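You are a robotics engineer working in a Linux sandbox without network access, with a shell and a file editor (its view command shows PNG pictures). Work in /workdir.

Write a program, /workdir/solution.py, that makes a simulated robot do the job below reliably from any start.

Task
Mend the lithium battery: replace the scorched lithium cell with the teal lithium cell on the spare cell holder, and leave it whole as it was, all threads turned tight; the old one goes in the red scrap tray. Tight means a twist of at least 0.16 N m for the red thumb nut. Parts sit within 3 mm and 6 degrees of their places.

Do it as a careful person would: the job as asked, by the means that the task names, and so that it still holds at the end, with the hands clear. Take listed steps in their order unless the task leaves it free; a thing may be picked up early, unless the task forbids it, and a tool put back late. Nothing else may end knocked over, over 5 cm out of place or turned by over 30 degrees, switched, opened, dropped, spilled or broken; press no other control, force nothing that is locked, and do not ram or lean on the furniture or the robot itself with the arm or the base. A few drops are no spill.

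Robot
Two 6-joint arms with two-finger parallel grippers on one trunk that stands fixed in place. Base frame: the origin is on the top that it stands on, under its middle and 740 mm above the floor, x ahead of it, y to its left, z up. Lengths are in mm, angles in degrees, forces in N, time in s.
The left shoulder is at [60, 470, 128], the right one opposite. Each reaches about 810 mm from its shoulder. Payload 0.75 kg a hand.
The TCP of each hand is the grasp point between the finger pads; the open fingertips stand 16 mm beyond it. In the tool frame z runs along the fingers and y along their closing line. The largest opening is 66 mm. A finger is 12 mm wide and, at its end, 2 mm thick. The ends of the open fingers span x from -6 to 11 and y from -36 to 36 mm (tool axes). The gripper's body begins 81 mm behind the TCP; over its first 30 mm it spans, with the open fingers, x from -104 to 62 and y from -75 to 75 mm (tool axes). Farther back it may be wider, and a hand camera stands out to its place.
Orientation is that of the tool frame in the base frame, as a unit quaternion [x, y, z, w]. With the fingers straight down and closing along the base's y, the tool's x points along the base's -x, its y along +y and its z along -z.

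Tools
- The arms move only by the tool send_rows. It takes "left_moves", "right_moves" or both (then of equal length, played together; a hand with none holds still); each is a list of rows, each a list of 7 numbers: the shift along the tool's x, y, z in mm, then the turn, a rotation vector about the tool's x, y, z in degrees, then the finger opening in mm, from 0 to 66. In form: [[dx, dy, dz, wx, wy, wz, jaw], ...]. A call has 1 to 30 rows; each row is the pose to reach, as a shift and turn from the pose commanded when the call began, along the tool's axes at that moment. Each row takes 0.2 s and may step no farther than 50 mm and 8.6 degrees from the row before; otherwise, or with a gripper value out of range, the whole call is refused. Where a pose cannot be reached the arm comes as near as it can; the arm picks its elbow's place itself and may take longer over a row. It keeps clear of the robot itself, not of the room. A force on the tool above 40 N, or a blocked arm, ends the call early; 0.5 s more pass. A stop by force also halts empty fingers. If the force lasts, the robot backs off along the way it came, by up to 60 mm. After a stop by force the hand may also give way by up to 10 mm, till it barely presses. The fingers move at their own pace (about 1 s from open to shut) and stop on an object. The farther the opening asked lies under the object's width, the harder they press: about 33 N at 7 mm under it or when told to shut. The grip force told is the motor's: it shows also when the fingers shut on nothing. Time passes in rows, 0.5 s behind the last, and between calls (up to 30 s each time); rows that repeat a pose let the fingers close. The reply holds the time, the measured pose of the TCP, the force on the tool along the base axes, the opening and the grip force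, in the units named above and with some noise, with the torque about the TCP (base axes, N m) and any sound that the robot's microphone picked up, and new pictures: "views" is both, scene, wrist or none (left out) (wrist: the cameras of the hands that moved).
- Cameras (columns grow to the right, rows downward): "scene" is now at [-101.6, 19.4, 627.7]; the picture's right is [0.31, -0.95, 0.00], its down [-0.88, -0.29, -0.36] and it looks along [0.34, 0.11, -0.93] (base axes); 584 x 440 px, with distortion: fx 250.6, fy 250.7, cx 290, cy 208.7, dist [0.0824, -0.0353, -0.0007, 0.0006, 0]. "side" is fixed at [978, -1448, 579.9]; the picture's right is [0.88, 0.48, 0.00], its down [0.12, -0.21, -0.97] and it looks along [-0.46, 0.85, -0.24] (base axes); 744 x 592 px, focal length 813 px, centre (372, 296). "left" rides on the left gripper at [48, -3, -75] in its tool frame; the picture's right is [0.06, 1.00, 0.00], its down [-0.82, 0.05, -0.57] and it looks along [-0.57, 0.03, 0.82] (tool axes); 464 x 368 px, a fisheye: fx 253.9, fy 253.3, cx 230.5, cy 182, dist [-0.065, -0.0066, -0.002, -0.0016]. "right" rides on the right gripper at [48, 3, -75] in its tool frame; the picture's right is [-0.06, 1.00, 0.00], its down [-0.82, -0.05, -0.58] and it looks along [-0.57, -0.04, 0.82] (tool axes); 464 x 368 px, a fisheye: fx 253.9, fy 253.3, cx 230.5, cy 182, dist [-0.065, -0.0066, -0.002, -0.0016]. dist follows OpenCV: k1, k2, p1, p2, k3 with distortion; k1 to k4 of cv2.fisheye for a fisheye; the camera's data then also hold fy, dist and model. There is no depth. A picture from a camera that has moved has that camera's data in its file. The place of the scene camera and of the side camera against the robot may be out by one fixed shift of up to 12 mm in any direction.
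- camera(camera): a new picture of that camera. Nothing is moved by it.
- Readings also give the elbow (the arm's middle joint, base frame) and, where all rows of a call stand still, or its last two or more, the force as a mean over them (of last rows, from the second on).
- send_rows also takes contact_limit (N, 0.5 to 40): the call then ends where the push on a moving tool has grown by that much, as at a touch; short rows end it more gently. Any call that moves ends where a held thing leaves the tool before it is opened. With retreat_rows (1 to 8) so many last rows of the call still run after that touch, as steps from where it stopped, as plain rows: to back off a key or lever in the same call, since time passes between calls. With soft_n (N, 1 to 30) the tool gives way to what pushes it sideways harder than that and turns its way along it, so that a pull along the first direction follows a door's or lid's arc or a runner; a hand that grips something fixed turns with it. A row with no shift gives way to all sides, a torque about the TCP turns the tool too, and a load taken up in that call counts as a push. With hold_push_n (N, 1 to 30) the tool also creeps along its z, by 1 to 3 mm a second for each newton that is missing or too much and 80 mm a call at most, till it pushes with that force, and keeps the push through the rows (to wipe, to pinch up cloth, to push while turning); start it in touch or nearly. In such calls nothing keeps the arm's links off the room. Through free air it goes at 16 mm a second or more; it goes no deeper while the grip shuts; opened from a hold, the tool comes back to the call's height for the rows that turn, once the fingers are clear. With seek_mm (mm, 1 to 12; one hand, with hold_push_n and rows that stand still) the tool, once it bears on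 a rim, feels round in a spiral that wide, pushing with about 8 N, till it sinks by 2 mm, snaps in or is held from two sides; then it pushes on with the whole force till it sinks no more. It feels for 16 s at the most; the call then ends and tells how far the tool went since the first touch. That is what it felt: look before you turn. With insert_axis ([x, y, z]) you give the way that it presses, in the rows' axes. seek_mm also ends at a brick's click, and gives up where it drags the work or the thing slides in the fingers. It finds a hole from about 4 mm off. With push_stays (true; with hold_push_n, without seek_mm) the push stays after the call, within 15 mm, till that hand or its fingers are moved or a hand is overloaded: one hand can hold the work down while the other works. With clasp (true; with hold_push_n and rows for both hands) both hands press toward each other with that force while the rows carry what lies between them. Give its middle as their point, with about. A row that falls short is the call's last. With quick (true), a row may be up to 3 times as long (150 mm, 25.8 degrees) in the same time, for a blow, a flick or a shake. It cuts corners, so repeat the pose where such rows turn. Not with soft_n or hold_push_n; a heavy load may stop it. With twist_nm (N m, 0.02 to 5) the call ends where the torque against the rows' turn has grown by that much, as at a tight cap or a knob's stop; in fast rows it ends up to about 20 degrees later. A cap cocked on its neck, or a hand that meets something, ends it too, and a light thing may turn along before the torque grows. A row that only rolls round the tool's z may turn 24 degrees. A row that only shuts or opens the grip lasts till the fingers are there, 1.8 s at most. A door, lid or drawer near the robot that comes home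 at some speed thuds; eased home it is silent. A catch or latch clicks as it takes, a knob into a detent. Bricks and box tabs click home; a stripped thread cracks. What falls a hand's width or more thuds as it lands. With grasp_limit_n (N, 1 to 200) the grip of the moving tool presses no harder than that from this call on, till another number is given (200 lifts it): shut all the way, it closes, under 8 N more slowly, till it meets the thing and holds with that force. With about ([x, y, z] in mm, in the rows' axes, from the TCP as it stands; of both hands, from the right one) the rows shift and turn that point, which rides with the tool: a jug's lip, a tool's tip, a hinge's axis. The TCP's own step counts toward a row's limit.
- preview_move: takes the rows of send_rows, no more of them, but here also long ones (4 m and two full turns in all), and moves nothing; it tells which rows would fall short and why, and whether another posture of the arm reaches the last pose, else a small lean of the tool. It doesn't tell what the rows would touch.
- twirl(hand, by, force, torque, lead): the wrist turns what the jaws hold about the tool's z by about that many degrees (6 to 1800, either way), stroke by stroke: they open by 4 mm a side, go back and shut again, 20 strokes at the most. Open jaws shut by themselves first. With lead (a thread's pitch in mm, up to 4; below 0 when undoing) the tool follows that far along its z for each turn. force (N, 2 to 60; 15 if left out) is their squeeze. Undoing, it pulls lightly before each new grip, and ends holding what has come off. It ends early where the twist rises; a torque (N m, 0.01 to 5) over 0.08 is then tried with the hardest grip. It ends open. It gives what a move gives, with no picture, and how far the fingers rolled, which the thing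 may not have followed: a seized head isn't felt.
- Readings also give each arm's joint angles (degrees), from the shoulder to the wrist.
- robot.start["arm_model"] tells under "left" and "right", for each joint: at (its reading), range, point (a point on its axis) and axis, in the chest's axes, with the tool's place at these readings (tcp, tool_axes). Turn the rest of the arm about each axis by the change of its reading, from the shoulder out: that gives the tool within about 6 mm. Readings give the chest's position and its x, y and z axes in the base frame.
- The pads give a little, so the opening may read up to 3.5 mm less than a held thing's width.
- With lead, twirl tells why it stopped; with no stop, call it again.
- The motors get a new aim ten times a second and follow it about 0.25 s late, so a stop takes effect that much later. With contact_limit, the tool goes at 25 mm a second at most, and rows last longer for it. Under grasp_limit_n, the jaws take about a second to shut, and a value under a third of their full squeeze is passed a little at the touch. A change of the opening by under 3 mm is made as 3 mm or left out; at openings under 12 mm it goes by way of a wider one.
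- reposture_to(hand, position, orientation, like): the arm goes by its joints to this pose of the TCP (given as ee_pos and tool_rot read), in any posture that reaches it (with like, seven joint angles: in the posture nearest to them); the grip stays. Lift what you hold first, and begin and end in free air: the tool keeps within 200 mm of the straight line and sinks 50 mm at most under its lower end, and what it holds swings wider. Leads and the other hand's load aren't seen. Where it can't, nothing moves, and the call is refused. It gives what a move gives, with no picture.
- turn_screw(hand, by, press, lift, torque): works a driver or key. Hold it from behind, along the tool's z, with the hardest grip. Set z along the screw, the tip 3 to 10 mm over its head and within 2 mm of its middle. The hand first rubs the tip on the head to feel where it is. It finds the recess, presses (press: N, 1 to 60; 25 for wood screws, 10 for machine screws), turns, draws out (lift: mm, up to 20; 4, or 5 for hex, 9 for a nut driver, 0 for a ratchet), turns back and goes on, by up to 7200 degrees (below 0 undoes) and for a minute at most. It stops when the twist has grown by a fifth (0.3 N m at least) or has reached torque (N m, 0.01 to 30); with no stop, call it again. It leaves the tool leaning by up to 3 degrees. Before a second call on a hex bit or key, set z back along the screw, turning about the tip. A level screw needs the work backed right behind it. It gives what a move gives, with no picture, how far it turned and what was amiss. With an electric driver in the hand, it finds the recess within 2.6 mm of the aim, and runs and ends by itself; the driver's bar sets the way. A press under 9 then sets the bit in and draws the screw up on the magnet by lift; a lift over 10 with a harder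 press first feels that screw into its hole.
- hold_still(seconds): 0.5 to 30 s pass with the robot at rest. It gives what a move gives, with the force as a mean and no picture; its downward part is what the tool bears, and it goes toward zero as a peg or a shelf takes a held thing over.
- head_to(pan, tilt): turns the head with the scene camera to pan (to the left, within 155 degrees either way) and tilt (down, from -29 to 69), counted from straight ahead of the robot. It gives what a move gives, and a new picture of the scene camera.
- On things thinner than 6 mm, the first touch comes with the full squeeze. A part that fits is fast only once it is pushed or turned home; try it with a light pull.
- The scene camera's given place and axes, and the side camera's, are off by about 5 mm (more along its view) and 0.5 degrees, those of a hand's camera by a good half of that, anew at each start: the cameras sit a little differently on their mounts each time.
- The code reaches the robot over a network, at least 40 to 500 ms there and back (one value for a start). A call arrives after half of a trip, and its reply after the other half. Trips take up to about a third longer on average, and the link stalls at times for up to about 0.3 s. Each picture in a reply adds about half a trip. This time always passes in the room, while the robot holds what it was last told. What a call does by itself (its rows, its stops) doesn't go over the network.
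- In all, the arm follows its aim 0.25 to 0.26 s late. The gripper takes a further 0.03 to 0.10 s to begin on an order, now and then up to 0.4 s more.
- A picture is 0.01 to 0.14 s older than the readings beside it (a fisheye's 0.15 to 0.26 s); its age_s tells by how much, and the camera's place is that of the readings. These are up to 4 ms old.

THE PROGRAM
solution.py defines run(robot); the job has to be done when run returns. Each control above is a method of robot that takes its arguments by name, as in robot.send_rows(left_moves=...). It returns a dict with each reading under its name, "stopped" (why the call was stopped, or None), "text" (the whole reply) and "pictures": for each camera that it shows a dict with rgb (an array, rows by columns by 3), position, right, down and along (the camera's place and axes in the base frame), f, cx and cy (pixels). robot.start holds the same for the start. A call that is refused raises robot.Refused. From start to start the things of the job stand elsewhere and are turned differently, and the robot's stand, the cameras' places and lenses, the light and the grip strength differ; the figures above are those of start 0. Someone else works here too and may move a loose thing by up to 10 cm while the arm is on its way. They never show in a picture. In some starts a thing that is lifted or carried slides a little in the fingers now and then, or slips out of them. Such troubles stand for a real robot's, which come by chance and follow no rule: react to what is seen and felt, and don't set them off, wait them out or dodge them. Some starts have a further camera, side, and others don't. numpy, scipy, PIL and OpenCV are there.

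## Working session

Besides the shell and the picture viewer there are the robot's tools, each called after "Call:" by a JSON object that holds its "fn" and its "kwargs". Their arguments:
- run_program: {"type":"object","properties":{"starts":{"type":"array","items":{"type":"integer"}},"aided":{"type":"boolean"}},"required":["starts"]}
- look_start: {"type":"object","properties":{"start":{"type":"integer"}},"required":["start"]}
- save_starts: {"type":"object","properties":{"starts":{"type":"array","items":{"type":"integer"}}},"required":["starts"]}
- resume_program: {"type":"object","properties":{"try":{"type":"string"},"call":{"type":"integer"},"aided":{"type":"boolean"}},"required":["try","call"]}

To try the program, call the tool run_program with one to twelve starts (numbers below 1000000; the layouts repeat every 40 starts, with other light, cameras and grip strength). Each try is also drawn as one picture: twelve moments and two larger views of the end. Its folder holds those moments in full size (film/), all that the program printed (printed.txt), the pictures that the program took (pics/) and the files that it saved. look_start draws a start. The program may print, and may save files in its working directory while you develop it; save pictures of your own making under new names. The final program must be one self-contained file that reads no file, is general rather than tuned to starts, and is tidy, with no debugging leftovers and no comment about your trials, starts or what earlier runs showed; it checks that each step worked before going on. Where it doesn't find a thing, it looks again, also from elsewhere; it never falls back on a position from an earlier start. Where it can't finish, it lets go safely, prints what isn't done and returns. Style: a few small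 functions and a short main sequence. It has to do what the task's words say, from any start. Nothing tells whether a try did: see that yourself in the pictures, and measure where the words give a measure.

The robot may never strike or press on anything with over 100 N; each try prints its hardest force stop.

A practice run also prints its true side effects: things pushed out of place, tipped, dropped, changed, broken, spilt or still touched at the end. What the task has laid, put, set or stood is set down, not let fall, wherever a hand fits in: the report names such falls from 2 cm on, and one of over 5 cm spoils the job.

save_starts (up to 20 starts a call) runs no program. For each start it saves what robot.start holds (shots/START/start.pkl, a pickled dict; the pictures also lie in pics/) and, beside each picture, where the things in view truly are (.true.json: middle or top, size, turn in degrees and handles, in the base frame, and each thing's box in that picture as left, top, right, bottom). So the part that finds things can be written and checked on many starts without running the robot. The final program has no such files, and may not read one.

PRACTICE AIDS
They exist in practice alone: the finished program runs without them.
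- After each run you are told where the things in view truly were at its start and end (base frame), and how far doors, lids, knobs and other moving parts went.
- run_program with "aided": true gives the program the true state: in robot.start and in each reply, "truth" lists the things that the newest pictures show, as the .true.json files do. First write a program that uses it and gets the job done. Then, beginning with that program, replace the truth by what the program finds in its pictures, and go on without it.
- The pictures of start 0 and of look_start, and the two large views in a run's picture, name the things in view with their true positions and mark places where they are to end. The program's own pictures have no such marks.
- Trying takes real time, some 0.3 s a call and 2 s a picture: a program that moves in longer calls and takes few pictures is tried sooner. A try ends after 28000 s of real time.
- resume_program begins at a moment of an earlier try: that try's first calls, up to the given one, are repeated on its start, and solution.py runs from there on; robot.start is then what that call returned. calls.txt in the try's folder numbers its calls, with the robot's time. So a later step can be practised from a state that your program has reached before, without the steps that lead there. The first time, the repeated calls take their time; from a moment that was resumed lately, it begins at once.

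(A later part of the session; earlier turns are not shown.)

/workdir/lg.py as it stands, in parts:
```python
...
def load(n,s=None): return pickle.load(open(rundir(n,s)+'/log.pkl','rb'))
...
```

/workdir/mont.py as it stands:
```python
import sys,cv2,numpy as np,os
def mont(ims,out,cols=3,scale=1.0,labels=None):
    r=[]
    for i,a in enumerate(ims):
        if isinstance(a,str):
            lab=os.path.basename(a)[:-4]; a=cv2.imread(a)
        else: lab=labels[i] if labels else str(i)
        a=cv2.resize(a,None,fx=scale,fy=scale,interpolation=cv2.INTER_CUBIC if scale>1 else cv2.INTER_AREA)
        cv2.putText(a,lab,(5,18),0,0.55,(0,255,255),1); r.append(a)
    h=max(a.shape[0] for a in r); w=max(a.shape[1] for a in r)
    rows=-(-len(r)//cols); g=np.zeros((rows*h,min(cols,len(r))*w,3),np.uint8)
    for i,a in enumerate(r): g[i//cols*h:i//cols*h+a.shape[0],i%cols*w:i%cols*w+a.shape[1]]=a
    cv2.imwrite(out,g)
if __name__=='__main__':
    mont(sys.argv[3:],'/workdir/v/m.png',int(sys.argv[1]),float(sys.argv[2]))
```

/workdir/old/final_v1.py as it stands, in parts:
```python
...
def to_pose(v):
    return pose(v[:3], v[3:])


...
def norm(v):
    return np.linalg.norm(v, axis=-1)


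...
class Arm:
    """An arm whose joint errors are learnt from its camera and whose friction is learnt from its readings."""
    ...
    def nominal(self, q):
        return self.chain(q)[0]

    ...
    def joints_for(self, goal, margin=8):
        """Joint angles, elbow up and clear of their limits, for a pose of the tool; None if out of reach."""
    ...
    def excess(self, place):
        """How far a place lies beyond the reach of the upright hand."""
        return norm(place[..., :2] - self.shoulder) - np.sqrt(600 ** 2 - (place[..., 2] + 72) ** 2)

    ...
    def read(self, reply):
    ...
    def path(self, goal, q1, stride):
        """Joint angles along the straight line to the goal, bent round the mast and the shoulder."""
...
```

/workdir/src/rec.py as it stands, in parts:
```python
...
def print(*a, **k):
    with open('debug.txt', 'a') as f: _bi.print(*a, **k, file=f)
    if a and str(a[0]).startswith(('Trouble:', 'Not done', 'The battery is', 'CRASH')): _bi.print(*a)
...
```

View /workdir/runs/055_start1028/film.png

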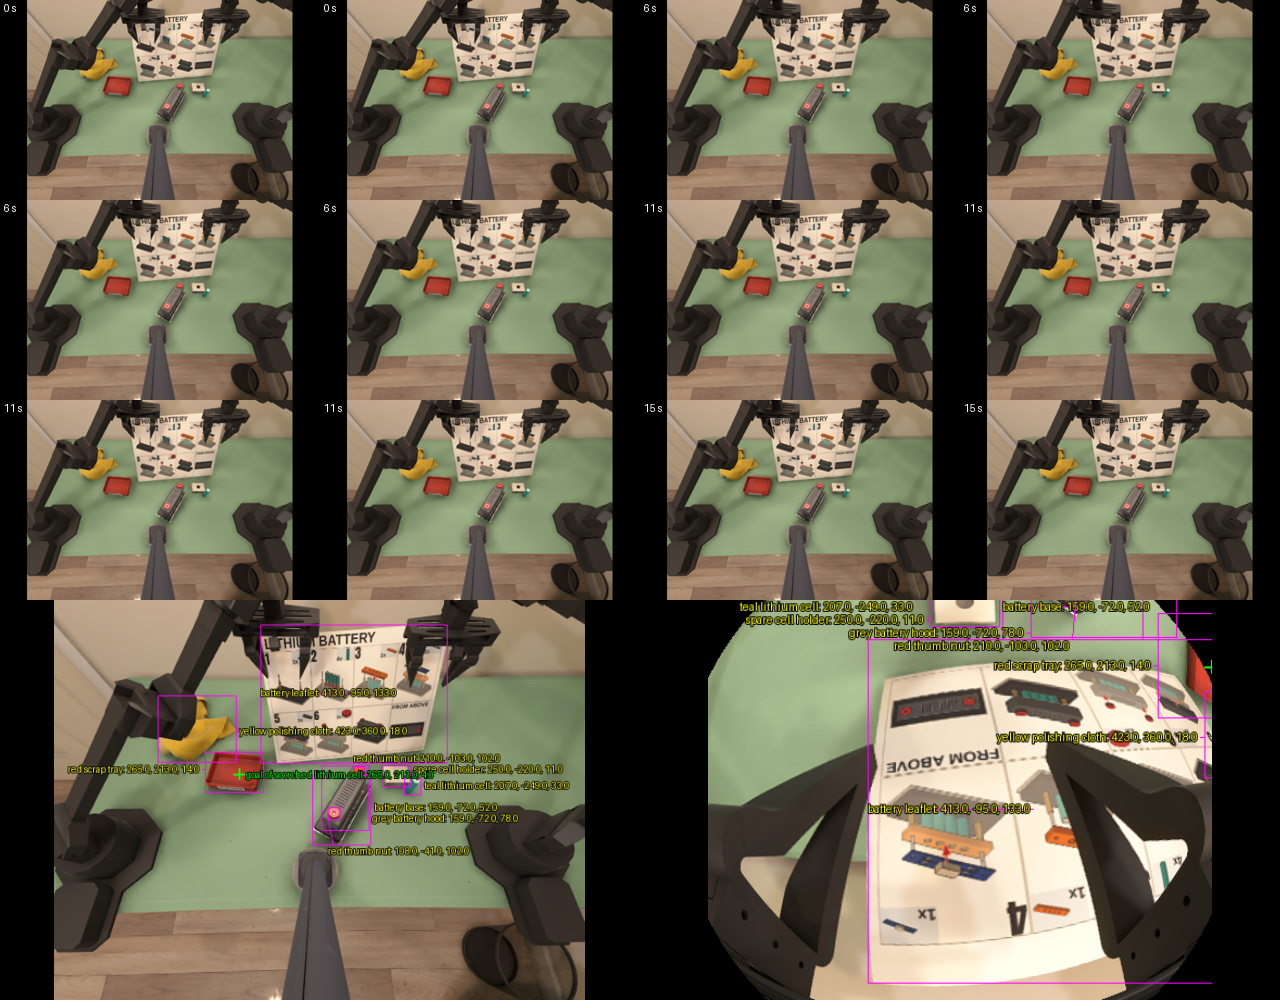

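```bash
cd /workdir; cat > t63.py <<'EOF'
from lg import *
exec(open('old/final_v1.py').read())
np.set_printoptions(precision=1,suppress=True)
log,notes=load(55,1028)
class R: start=log[0][2]
arm=Arm(R,'left')
print(arm.q, arm.command[:3,3], R.start['left_ee_pos'])
for row in log[1][1]['left_moves']:
    T=arm.command@to_pose(np.array(row[:6])); print(np.round(row[:6],1),T[:3,3],norm(T[:2,3]-arm.shoulder).round(), arm.excess(T[:3,3]).round(1))
q1=arm.joints_for(arm.home,1)
for q in arm.path(arm.home,q1,30): print(q, arm.nominal(q)[:3,3])
print(R.start['arm_model']['left'])
EOF
python3 t63.py; python3 - <<'EOF'
import pickle,glob,numpy as np
L=[]
for f in sorted(glob.glob('/workdir/shots/*/start.pkl')):
    d=pickle.load(open(f,'rb'))
    L.append((min(d['left_joint angles'][3],d['right_joint angles'][3]),f.split('/')[-2],d['left_ee_pos'],d['right_ee_pos']))
for l in sorted(L)[:12]: print(l)
print(len(L))
EOF
```

```text
[-55.7  48.6  10.5  -0.1 121.8 -55.7] [352.3  41.5 236.3] [352.3, 41.5, 236.3]
[ 0.3  1.9 -6.6  0.6 -0.3  0.1] [352.   43.3 242.9] 517.0 6.4
[  9.7  27.8 -12.8   0.7  -0.3   1.6] [342.6  69.1 249.5] 491.0 -16.1
[ 19.   53.5 -19.2   0.7  -0.4   3.1] [333.4  94.8 256.3] 464.0 -37.9
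[ 28.3  79.2 -25.5   0.8  -0.4   4.6] [324.2 120.4 263. ] 438.0 -59.5
[ 37.5 104.9 -31.9   0.8  -0.4   6.2] [315.  146.  269.8] 412.0 -80.7
[ 46.6 130.6 -38.4   0.9  -0.5   7.7] [305.9 171.6 276.6] 387.0 -101.6
[ 55.8 156.3 -44.8   0.9  -0.6   9.3] [296.7 197.2 283.4] 361.0 -122.1
[ 65.5 182.6 -51.2   0.7  -0.5  10.8] [287.  223.4 290.3] 335.0 -143.0
[ 74.7 208.2 -57.6   0.8  -0.6  12.3] [277.8 248.9 297.1] 310.0 -162.6
[ 84.  233.8 -64.1   0.8  -0.6  13.9] [268.6 274.4 303.9] 286.0 -181.6
[ 93.2 259.3 -70.5   0.8  -0.7  15.4] [259.4 299.8 310.8] 262.0 -199.8
[102.5 284.8 -77.    0.8  -0.8  16.9] [250.1 325.2 317.6] 239.0 -217.2
[111.9 310.1 -83.5   0.8  -0.8  18.5] [240.8 350.5 324.5] 217.0 -233.5
[121.2 335.4 -90.    0.8  -0.9  20. ] [231.5 375.6 331.4] 196.0 -248.3
[121.2 335.4 -90.    0.8  -0.9  20. ] [231.5 375.6 331.4] 196.0 -248.3
[117.8 333.  -88.7   0.7  -0.5  20. ] [234.9 373.3 330. ] 200.0 -245.4
[-54.9  32.   40.   -0.  108.7 -53.4] [342.9  67.2 243.5]
[-54.1  24.2  51.6  -0.  104.9 -50.9] [333.5  93.  250.7]
[-53.1  17.8  60.2  -0.  102.6 -48.4] [324.1 118.7 257.9]
[-52.   12.   67.3   0.  101.3 -45.8] [314.7 144.4 265.1]
[-50.7   6.7  73.1   0.  100.7 -43. ] [305.3 170.2 272.3]
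[-49.3   1.6  78.2   0.  100.7 -40. ] [295.9 195.9 279.5]
[-47.6  -3.2  82.5   0.  101.1 -36.8] [286.4 221.6 286.8]
[-45.7  -7.8  86.2   0.  102.  -33.4] [277.  247.3 294. ]
[-43.5 -12.2  89.3   0.  103.2 -29.6] [267.6 273.1 301.2]
[-40.8 -16.4  91.8   0.  104.8 -25.4] [258.2 298.8 308.4]
[-37.6 -20.4  93.8   0.  106.7 -20.6] [248.8 324.5 315.6]
[-33.7 -24.1  95.3   0.  108.8 -15.2] [239.4 350.3 322.8]
[-28.9 -27.4  96.3   0.  111.2  -8.9] [230. 376. 330.]
{'at': [55.73, 48.59, 0.0, 10.49, -0.07, 121.8, 55.67], 'range': [[-175.0, 175.0], [-104.0, 70.0], [0.0, 0.0], [2.0, 178.0], [-175.0, 175.0], [-105.0, 126.0], [-175.0, 175.0]], 'point': [[60.0, 470.0, -48.0], [60.0, 470.0, 0.0], [60.0, 470.0, 0.0], [208.9, 251.5, 153.8], [305.5, 109.7, 256.6], [353.8, 38.8, 308.0], [353.0, 40.2, 203.2]], 'axis': [[0.0, 0.0, -1.0], [0.8264, 0.5631, 0.0], [0.0, 0.0, 0.0], [0.8264, 0.5631, 0.0], [-0.483, 0.7089, -0.5139], [0.8261, 0.5636, 0.001], [0.0078, -0.0132, 0.9999]], 'slides': [False, False, False, False, False, False, False], 'tcp': [352.3, 41.5, 108.3], 'tool_axes': [[-1.0, -0.0004, 0.007], [-0.0003, 0.9999, 0.0132], [-0.007, 0.0132, -0.9999]]}
(14.9, '31', [373.5, 339.9, 283.1], [290.2, -6.4, 238.4])
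(17.9, '28', [352.3, 43.9, 238.4], [330.3, -257.3, 269.6])
(25.9, '33', [302.0, 290.1, 344.8], [290.1, -12.6, 238.4])
(28.0, '8', [301.9, 185.6, 272.9], [350.7, -50.6, 238.5])
(31.2, '27', [310.1, 281.7, 294.3], [350.2, -54.1, 238.2])
(33.8, '22', [343.2, 282.1, 240.7], [288.2, -34.7, 257.7])
(34.4, '39', [291.2, 300.1, 331.3], [349.7, -58.3, 237.6])
(35.0, '2', [278.4, 219.3, 331.8], [284.7, -56.8, 287.1])
(35.6, '34', [295.3, 196.0, 291.3], [289.1, -23.2, 237.8])
(36.8, '21', [347.2, 233.4, 239.9], [348.9, -61.9, 238.3])
(36.8, '4', [349.2, 61.9, 238.0], [308.2, -283.6, 340.8])
(37.0, '1', [286.0, 49.0, 271.9], [306.8, -177.7, 289.6])
40
```

```bash
cd /workdir; sed -n '/== 5 /,/== 6 /p;/== 9 /,$p' runs/055_start1031/debug.txt | cut -c1-190 | head -60
```

```text
== 5 take off the spacer call 163 t=447
   spot spacer left [ 16 240   0] 260 20.0 8.4
   spot spacer right [  88 -192    0] 80 26.362799 17.6
   sight spacer 25 battery [-0.6 -0.3 -0.  -0.4] 0.99
   sight spacer 5 battery [-0.1 -0.1 -0.   0. ] 0.99
   hold spacer [-0.6 -0.4 -0.   0.3  0.2  0.2] z 18.6 0.92 29.0 px 1.9 
   spot spacer left [ 16 240   0] 80 20.0 8.4
   hold spacer [-0.4  0.  -0.6  0.2  0.3 -0.2] z 19.1 0.93 29.0 px 1.8 
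   sight spacer 8 spacer [ 1.4 -0.9 -0.5  0.2] 0.98
== 6 find the scorched cell call 188 t=492
== 9 fit the spacer call 256 t=620
   sight spacer 25 spacer [ 0.7  0.9  0.5 -0. ] 0.98
   sight spacer 5 spacer [-2.2  3.3 -0.   0. ] 0.05
Trouble: the spacer is not where it was
   at call 264 t=635
scene spacer [(0.81, array([  8., 320.,   0.]))]
   confirm spacer [(0.73, 1.0, array([  8.6, 317.1,   0.3])), (0.3, 1.0, array([  8.5, 317. ,   0.6]))] 
   sight spacer 25 spacer [-0.4 -0.   0.2 -0.2] 1.00
   lean 15 4.0 70.81201811464975
   sight spacer 5 spacer [-0.3 -0.7 -0.5  0.1] 0.99
   hold spacer [-0.5  0.  -0.3  0.2  1.7  0. ] z 18.9 0.94 29.0 px 3.0 
Trouble: the spacer has to be taken again with the hand upright
   at call 285 t=668
   spot spacer left [  4 204   0] 240 20.0 8.0
   hold spacer [-2.5 -0.2  0.6  0.  18.5  0.7] z 17.6 0.83 29.0 px 29.3 
Trouble: the left arm cannot reach [  7. 209.  23.]
   at call 293 t=686
Trouble: there is no room to put the spacer down
   at call 297 t=696
Trouble: there is no room to put the spacer down
   at call 298 t=698
Trouble: there is no room to put the spacer down
   at call 299 t=699
Trouble: there is no room to put the spacer down
   at call 300 t=701
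Trouble: there is no room to put the spacer down
   at call 301 t=703
Trouble: there is no room to put the spacer down
   at call 302 t=705
Trouble: there is no room to put the spacer down
   at call 303 t=707
Not done: fit the spacer, fit the board, fit the hood, fasten the nut, fasten the nut
```

View /workdir/runs/055_start1031/film.png

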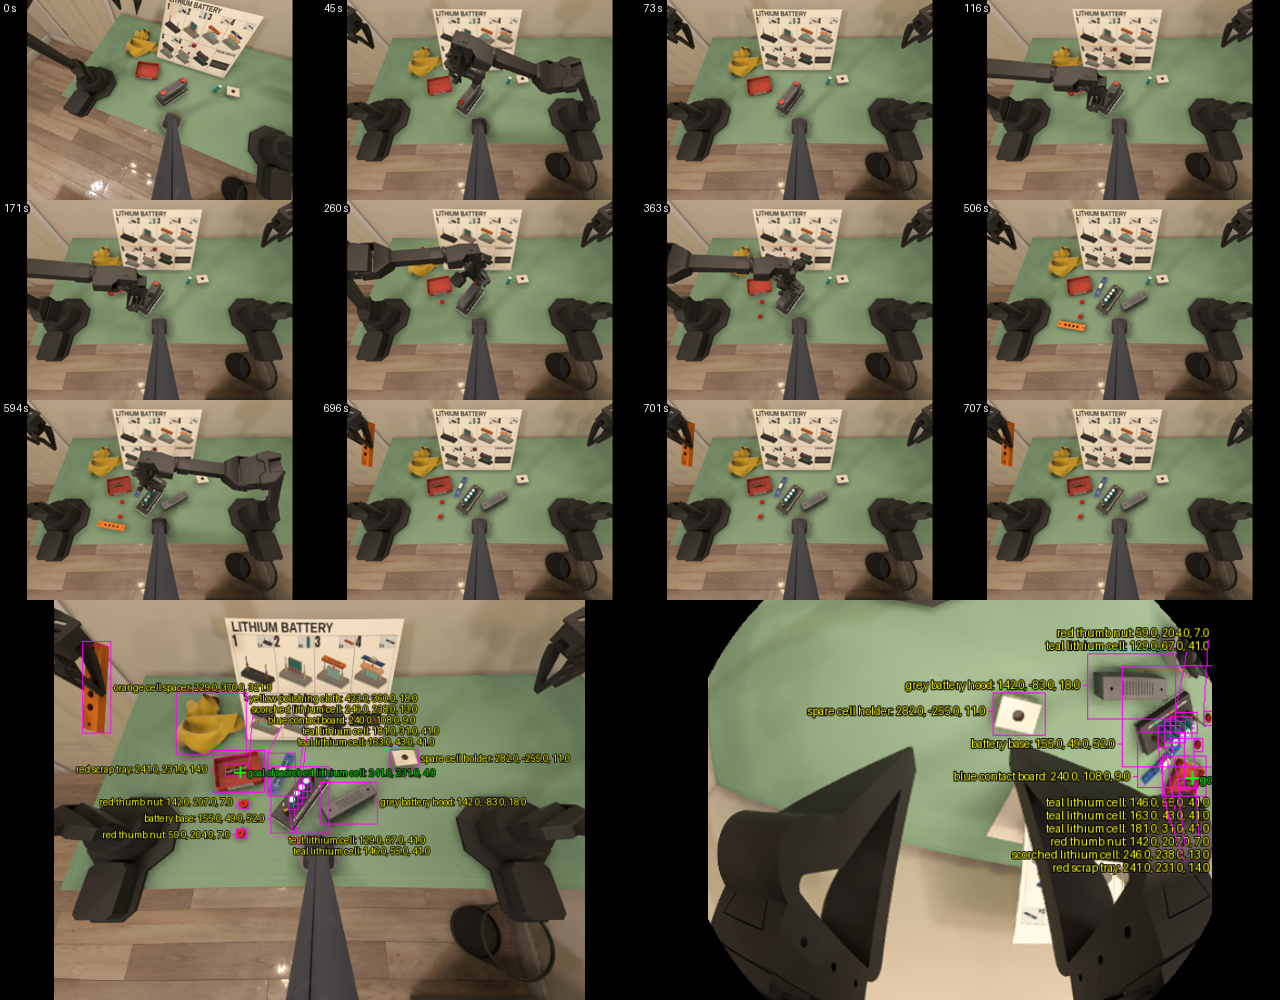

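```bash
cd /workdir; wc -l src/*.py; cat src/arm.py
```

```text
   277 src/arm.py
    39 src/base0.py
    28 src/bundle.py
    45 src/cam.py
    11 src/exp10.py
    33 src/exp11.py
    45 src/exp12.py
    19 src/exp13.py
    16 src/exp14.py
    37 src/exp15.py
    22 src/exp16.py
    18 src/exp17.py
    24 src/exp18.py
    28 src/exp2.py
    33 src/exp3.py
    12 src/exp4.py
    16 src/exp5.py
    26 src/exp6.py
    18 src/exp7.py
    21 src/exp8.py
    23 src/exp9.py
    20 src/fit0.py
    80 src/fit1.py
    90 src/geo.py
   638 src/job.py
    25 src/kin0.py
    18 src/parts.py
    86 src/rec.py
     1 src/saved.py
    91 src/scene.py
   205 src/vis.py
  2045 total
from scene import *
# ---------------------------------------------------------------- the arms

JOINTS, CLEARANCE, FOLDED, TIGHT = [0, 1, 3, 4, 5, 6], 130, 200, .16
PRESS = 6  # Aiming this far below a gripped nut keeps the light battery from turning along.
MOUNT = {'left': pose((47.6, -2.8, -75.3), (-28.07, -26.44, 83.62)),
         'right': pose((47.5, 2.75, -75.3), (-26.86, -28.52, 90.2))}
FRICTION = np.array([.12, .9, .35, .1, .12, .12])
FINGER_EDGES = np.array([[[-12.8, 0, -50.6], [-2.07, 0, 13.2]], [[-.15, 0, 16.15], [6.5, 0, 16.15]],
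                         [[8.32, 3.6, 14.6], [14.46, 9.81, -10]]])
FINGER_RIM = np.array([[-18, 0, -70], [-2.5, -1, 17], [9, -1, 18], [9, 4, 18], [15, 11, -7], [18, 32, -25],
                       [22, 60, -50]])
DOWN = pose(turn=(0, 180, 0))


class Trouble(Exception):
    """A step that did not work, with the thing that has to be looked for, if any."""

    def __init__(self, message, thing=None):
        super().__init__(message)
        self.thing = thing


class Arm:
    """An arm whose joint errors are learnt from its camera and whose friction is learnt from its readings."""

    def __init__(self, robot, side):
        self.robot, self.side, self.jaw, self.held = robot, side, 66, None
        model, chest = robot.start['arm_model'][side], np.array(robot.start['chest position'])
        zero, limits, points, axes = (np.array(model[key])[JOINTS] for key in ('at', 'range', 'point', 'axis'))
        self.tool = frame(model['tcp'] + chest, Rotation.from_matrix(np.transpose(model['tool_axes'])).as_matrix())
        self.signs = np.sign([axes[0, 2], 1, 1, 1, 1, axes[5] @ self.tool[:3, 2]])
        self.points, self.axes, self.zero = points + chest, unit(axes) * self.signs[:, None], zero * self.signs
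        self.limits = np.sort(limits * self.signs[:, None])
        self.limits[3], self.limits[4, 0] = (-55, 55), 15
        self.errors, self.mount = np.zeros(8), MOUNT[side]
        self.shoulder = self.points[0, :2]
        self.home = flat(230, .8 * self.shoulder[1], 330, -20 * np.sign(self.shoulder[1])) @ DOWN
        self.sag, self.doubt = np.zeros(6), 4
        self.read(robot.start)
        self.command = self.nominal(self.q)

    def chain(self, q):
        """The tool's pose at these true joint angles and its rates of change with them."""
        T, axes, points = np.eye(4), [], []
        for axis, point, angle in zip(self.axes, self.points, q - self.zero):
            axes.append(T[:3, :3] @ axis)
            points.append(apply(T, point))
            turn = pose(turn=axis * angle)
            T = T @ frame(point - apply(turn, point), turn[:3, :3])
        T = T @ self.tool
        return T, np.c_[np.radians(np.cross(axes, T[:3, 3] - points)), axes].T

    def nominal(self, q):
        return self.chain(q)[0]

    def bend(self, q, errors):
        """How far the joints truly are from their readings: offsets, and give under the arm's weight."""
        lever = self.chain(q)[1][2, 1:3] - [-7, -5]
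        return errors[:6] + np.r_[0, errors[6:] * lever, 0, 0, 0]

    def actual(self, q, errors=None):
        return self.nominal(q + self.bend(q, self.errors if errors is None else errors))

    def solve(self, goal, q, bent=True):
        for _ in range(25):
            T, rates = self.chain(q + bent * self.bend(q, self.errors))
            miss = gap(goal, T)
            if abs(miss).max() < .01:
                return q
            step = np.linalg.solve(rates.T @ rates + 1e-4 * np.eye(6), rates.T @ miss)
            q = q + step * min(1, 25 / abs(step).max())
        return None

    def joints_for(self, goal, margin=8):
        """Joint angles, elbow up and clear of their limits, for a pose of the tool; None if out of reach."""
        q = np.array([bearing(goal[:2, 3] - self.shoulder), 0, 90, 0, 90, 0])
        q[5] = to_vector(inv(self.nominal(q)) @ goal)[5]
        q = self.solve(goal, q)
        if q is not None:
            q[5] = wrap(q[5])
            if (q > self.limits[:, 0] + margin).all() and (q < self.limits[:, 1] - margin).all():
                return q
        return None

    def excess(self, place):
        """How far a place lies beyond the reach of the upright hand."""
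        return norm(place[..., :2] - self.shoulder) - np.sqrt(600 ** 2 - (place[..., 2] + 72) ** 2)

    def within_reach(self, goal, nearest=0):
        """The pose nearest to the goal that is within reach, and no nearer than that to the shoulder."""
        away = goal[:2, 3] - self.shoulder
        return pose((*unit(away) * (max(nearest - norm(away), 0) - max(self.excess(goal[:3, 3]), 0)), 0)) @ goal

    def reaches(self, goal):
        """Whether the hand gets to a pose without meeting the robot itself."""
        q = self.joints_for(goal, 1)
        if q is None:
            return False
        row = [*map(float, to_vector(inv(self.command) @ self.nominal(q))), 50.]
        return 'would fall short' not in self.robot.preview_move(**{self.side + '_moves': [row]})['text']

    def read(self, reply):
        side = self.side
        told = frame(reply[side + '_ee_pos'], Rotation.from_quat(reply[side + '_tool_rot']).as_matrix())
        angles = np.array(reply[side + '_joint angles'])[JOINTS] * self.signs
        T, rates = self.chain(angles)
        trust = np.array([1, 1, 1, .5, .5, .5])
        slopes, misses = np.r_[rates * trust[:, None], np.eye(6) * .5], np.r_[gap(told, T) * trust, np.zeros(6)]
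        self.q = angles + np.linalg.lstsq(slopes, misses, rcond=None)[0]
        self.T, self.width, self.reply = self.actual(self.q), reply[side + '_width'], reply
        return reply

    def send(self, aims, **options):
        """Sends joint aims as rows, in as many steps and calls as they need."""
        poses = [self.command]
        for aim in aims:
            last = poses[-1]
            v = to_vector(inv(last) @ self.nominal(aim))
            count = int(max(norm(v[:3]) / 45, norm(v[3:]) / 8.3)) + 1
            poses += [last @ to_pose(v * (i + 1) / count) for i in range(count)]
        for first in range(1, len(poses), 20):
            if not self.rows([to_vector(inv(self.command) @ T) for T in poses[first:first + 20]], **options):
                return False
        return True

    def path(self, goal, q1, stride):
        """Joint angles along the straight line to the goal, bent round the mast and the shoulder."""
        count = int(max(norm(goal[:3, 3] - self.T[:3, 3]) / stride, abs(q1 - self.q).max() / 7.5)) + 1
        places, angles = np.linspace(self.T[:3, 3], goal[:3, 3], count + 1), np.linspace(self.q, q1, count + 1)
        for middle, radius in ((0, 170), (self.shoulder, 220)):
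            away = places[:, :2] - middle
            places[:, :2] += unit(away) * np.maximum(min(radius, *norm(away[[0, -1]])) - norm(away), 0)[:, None]
        way = [self.solve(frame(place, self.actual(q)[:3, :3]), q) for place, q in zip(places[1:-1], angles[1:-1])]
        return [q for q in way if q is not None] + [q1]

    def step(self, goal, stride=12, **options):
        """One straight move: each joint is led by its friction and then left at rest."""
        q1 = self.joints_for(goal, 1)
        if q1 is None:
            raise Trouble('the %s arm cannot reach %s' % (self.side, goal[:3, 3].round()))
        if abs(q1 - self.q)[1] < .3:
            q1 = self.spare_shoulder(q1)
        way = np.array([self.q] + self.path(goal, q1, stride))
        lead = np.clip(np.diff(way, axis=0) * (len(way) - 1) / .15, -1, 1) * FRICTION
        led = way[1:] + lead
        if not self.send(np.array([way[0] + lead[0], *led, led[-1], q1]) + self.sag, **options):
            return False
        REC.notes.append(('step', len(REC.log) - 1, self.side, way[0], q1, self.q, self.sag.copy(), gap(goal, self.T)))  #DEV
        self.sag = self.sag + self.doubt / (self.doubt + 1) * np.clip(q1 - self.q, -1.5, 1.5)
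        self.doubt = self.doubt / (self.doubt + 1) + .1 + norm(q1 - way[0]) / 30
        return True

    def spare_shoulder(self, q):
        """Angles for the same place that leave the shoulder, the stickiest joint, where it is."""
        rates = self.chain(q)[1] * np.array([[1], [1], [1], [.3], [.3], [.3]])
        back = self.q[1] - q[1]
        return q + np.insert(np.linalg.lstsq(np.delete(rates, 1, 1), -rates[:, 1] * back, rcond=None)[0], 1, back)

    def rows(self, rows, **options):
        """Sends rows of shift and turn with the present opening; tells whether they ran to their end."""
        moves = [[*map(float, row), float(self.jaw)] for row in rows]
        self.read(self.robot.send_rows(**{self.side + '_moves': moves}, **options))
        whole = not self.reply['stopped'] and 'out of reach' not in self.reply['text']
        if whole:
            self.command = self.command @ to_pose(np.array(rows[-1], float))
        else:
            print('   STOP', str(self.reply['stopped'])[:120], [l for l in self.reply['text'].split('\n') if 'out of reach' in l])  #DEV
            self.command, self.doubt = self.nominal(self.q), 2
        if self.held and self.width < self.held.width - 6:
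            raise Trouble('the %s has slipped out of the fingers' % self.held.name, self.held)
        return whole

    def roll(self, angle, jaw, pace=23.5, press=0, **options):
        """Sets the fingers, then turns the wrist alone (above 0 clockwise), aiming by press below its place."""
        first, self.jaw = [(0, 0)] * (jaw != self.jaw), jaw
        turns = np.linspace(0, angle, int(abs(angle) / pace) + 2)[:28]
        rows = first + [(press, turn) for turn in turns] + [(0, turns[-1])]
        return self.rows([[0, 0, down, 0, 0, turn] for down, turn in rows], **options)

    def leeway(self, sense):
        """How far the wrist can turn on in that sense."""
        told = self.reply.get(self.side + " joints allow a turn about the tool's z of", (360, 360))
        return max(0, min(160 - sense * self.q[5], abs(told[int(sense < 0)]) - 5))

    def twist(self):
        """The torque of the wrist's motor, in N m."""
        return -self.nominal(self.q)[:3, 2] @ self.reply[self.side + '_moment']

    def tighten(self, drag):
        """Grips and turns in small steps; gives the twist, less the drag, that two of them reached."""
        self.grip(0)
        twists, width = [0, 0], self.width
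        self.rows([[0, 0, PRESS, 0, 0, 0]] * 2)
        while sorted(twists)[-2] < 1.55 * TIGHT and len(twists) < 13 and self.roll(7, 0) and self.width > width - 1.3:
            twists.append(self.twist() - drag)
        print('   tighten drag %.2f' % drag, np.array(twists[2:]) * 100, 'Fz %.0f' % self.reply[self.side + '_wrist_force'][2], width, self.width)  #DEV
        self.rows([[0, 0, -PRESS, 0, 0, 0]] * 2)
        return sorted(twists)[-2]

    def move(self, goal, within=4, stride=30):
        """Goes to the goal and corrects until the tool is that near."""
        for allowance in (0, 0, 0, 0, 0, 2.5):
            if not self.step(goal, stride):
                break
            if norm(gap(goal, self.T) * [1, 1, .6, .7, .7, 1]) < within + allowance:
                return
        raise Trouble('the %s hand does not get to %s' % (self.side, goal[:3, 3].round()))

    def travel(self, goal):
        """Goes over everything on the bench, and ends upright above the goal."""
        def over(T):
            height = max(T[2, 3], CLEARANCE + (self.held.grip if self.held else 20))
            outward = bearing(T[:2, 3] - self.shoulder)
            yaw = outward + np.clip(wrap(yaw_of(T) - outward), -163, 163)
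            return self.within_reach(flat(*T[:2, 3], height, yaw) @ DOWN, FOLDED)

        if over(self.T)[2, 3] > self.T[2, 3] + 15:
            self.step(over(self.T), 30)
        self.move(over(goal), 12, 30)

    def grip(self, jaw, **options):
        self.jaw = jaw
        self.rows(np.zeros((1, 6)), **options)

    def rest(self, *spells):
        for seconds in spells:
            self.read(self.robot.hold_still(seconds=seconds))

    def view(self):
        """A picture of the hand's camera, with the fingers masked."""
        if self.side not in self.reply['pictures'] or self.reply is self.robot.start:
            self.grip(self.jaw, views='wrist')
        view = View(self.reply['pictures'][self.side], self.T @ self.mount)
        rim = np.linspace(FINGER_RIM[:-1], FINGER_RIM[1:], 6, axis=1).reshape(-1, 3) + [0, self.width / 2, 0]
        for side in (1, -1):
            pixels = view.pixels(apply(inv(self.mount), rim * [1, side, 1]))
            corners = [[230 + side * 400, pixels[-1, 1]], [230 + side * 400, 500], [pixels[0, 0], 500]]
            cv2.fillPoly(view.mask, [np.r_[pixels, corners].astype(np.int32)], 0)
        REC.notes.append(('view', len(REC.log) - 1, self.side, REC.tag, view.T, self.T, self.mount, view.mask))  #DEV
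        return view

    def find_mount(self):
        """Places the camera on the hand by the outline of the open fingers."""
        self.grip(66, views='wrist')
        view = self.view()
        points = np.linspace(FINGER_EDGES[:, 0], FINGER_EDGES[:, 1], 24, axis=1).reshape(-1, 3) + [0, 33, 0]
        directions = np.repeat(unit(FINGER_EDGES[:, 1] - FINGER_EDGES[:, 0]), 24, 0)
        darker = np.full((144, 3), -.577)
        edges = np.r_[points, points * [1, -1, 1]], np.r_[directions, directions * [-1, 1, -1]], darker
        prior = inv(MOUNT[self.side])
        T = view.search(edges, prior @ np.array([pose(v) for v in grid(span(8, 1), span(6, 1), span(9, 3))]), 1.5)
        camera = MOUNT[self.side][:3, 3]
        edges, slack = (edges[0] - camera, *edges[1:]), [6, 6, 8, .6, .6, .6]
        T, match, _ = view.refine(lambda T: edges, prior @ pose(camera), slack, T @ pose(camera), (4, 3, 2, 1.5))
        print('mount', self.side, gap(pose(camera) @ inv(T), MOUNT[self.side]), '%.2f' % match)  #DEV
        if match < .4:
            raise Trouble('the %s camera does not show its fingers clearly' % self.side)
        self.mount = self.first_mount = pose(camera) @ inv(T)

    def calibrate(self, sights, guess, doubt):
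        """Finds the joint errors from sights (joint angles, pose in the camera, weight) of a thing near the guess."""
        floor = np.diag([.3, .3, .4, .15, .15, .1]) ** 2
        roots = [np.linalg.cholesky(np.linalg.inv(np.linalg.inv(w + 1e-3 * np.eye(6)) + floor)).T for _, _, w in sights]
        spread = [1, 1.5, 1.5, 2, 3, 2, .1, .1, .3, .3, .3, .7, .7, .7, doubt, doubt, doubt]

        def miss(x):
            thing, mount = guess @ flat(x[14], x[15], 0, x[16]), to_pose(x[8:14]) @ self.first_mount
            misses = [to_vector(inv(self.actual(q, x[:8]) @ mount @ T) @ thing) for q, T, _ in sights]
            return np.concatenate([root @ v for root, v in zip(roots, misses)] + [x / spread])

        x = least_squares(miss, np.r_[self.errors, np.zeros(9)], loss='soft_l1', f_scale=2, max_nfev=30).x
        self.errors, self.mount = x[:8], to_pose(x[8:14]) @ self.first_mount
        self.T = self.actual(self.q)
        return guess @ flat(x[14], x[15], 0, x[16]), np.sqrt(np.mean(miss(x) ** 2))
```

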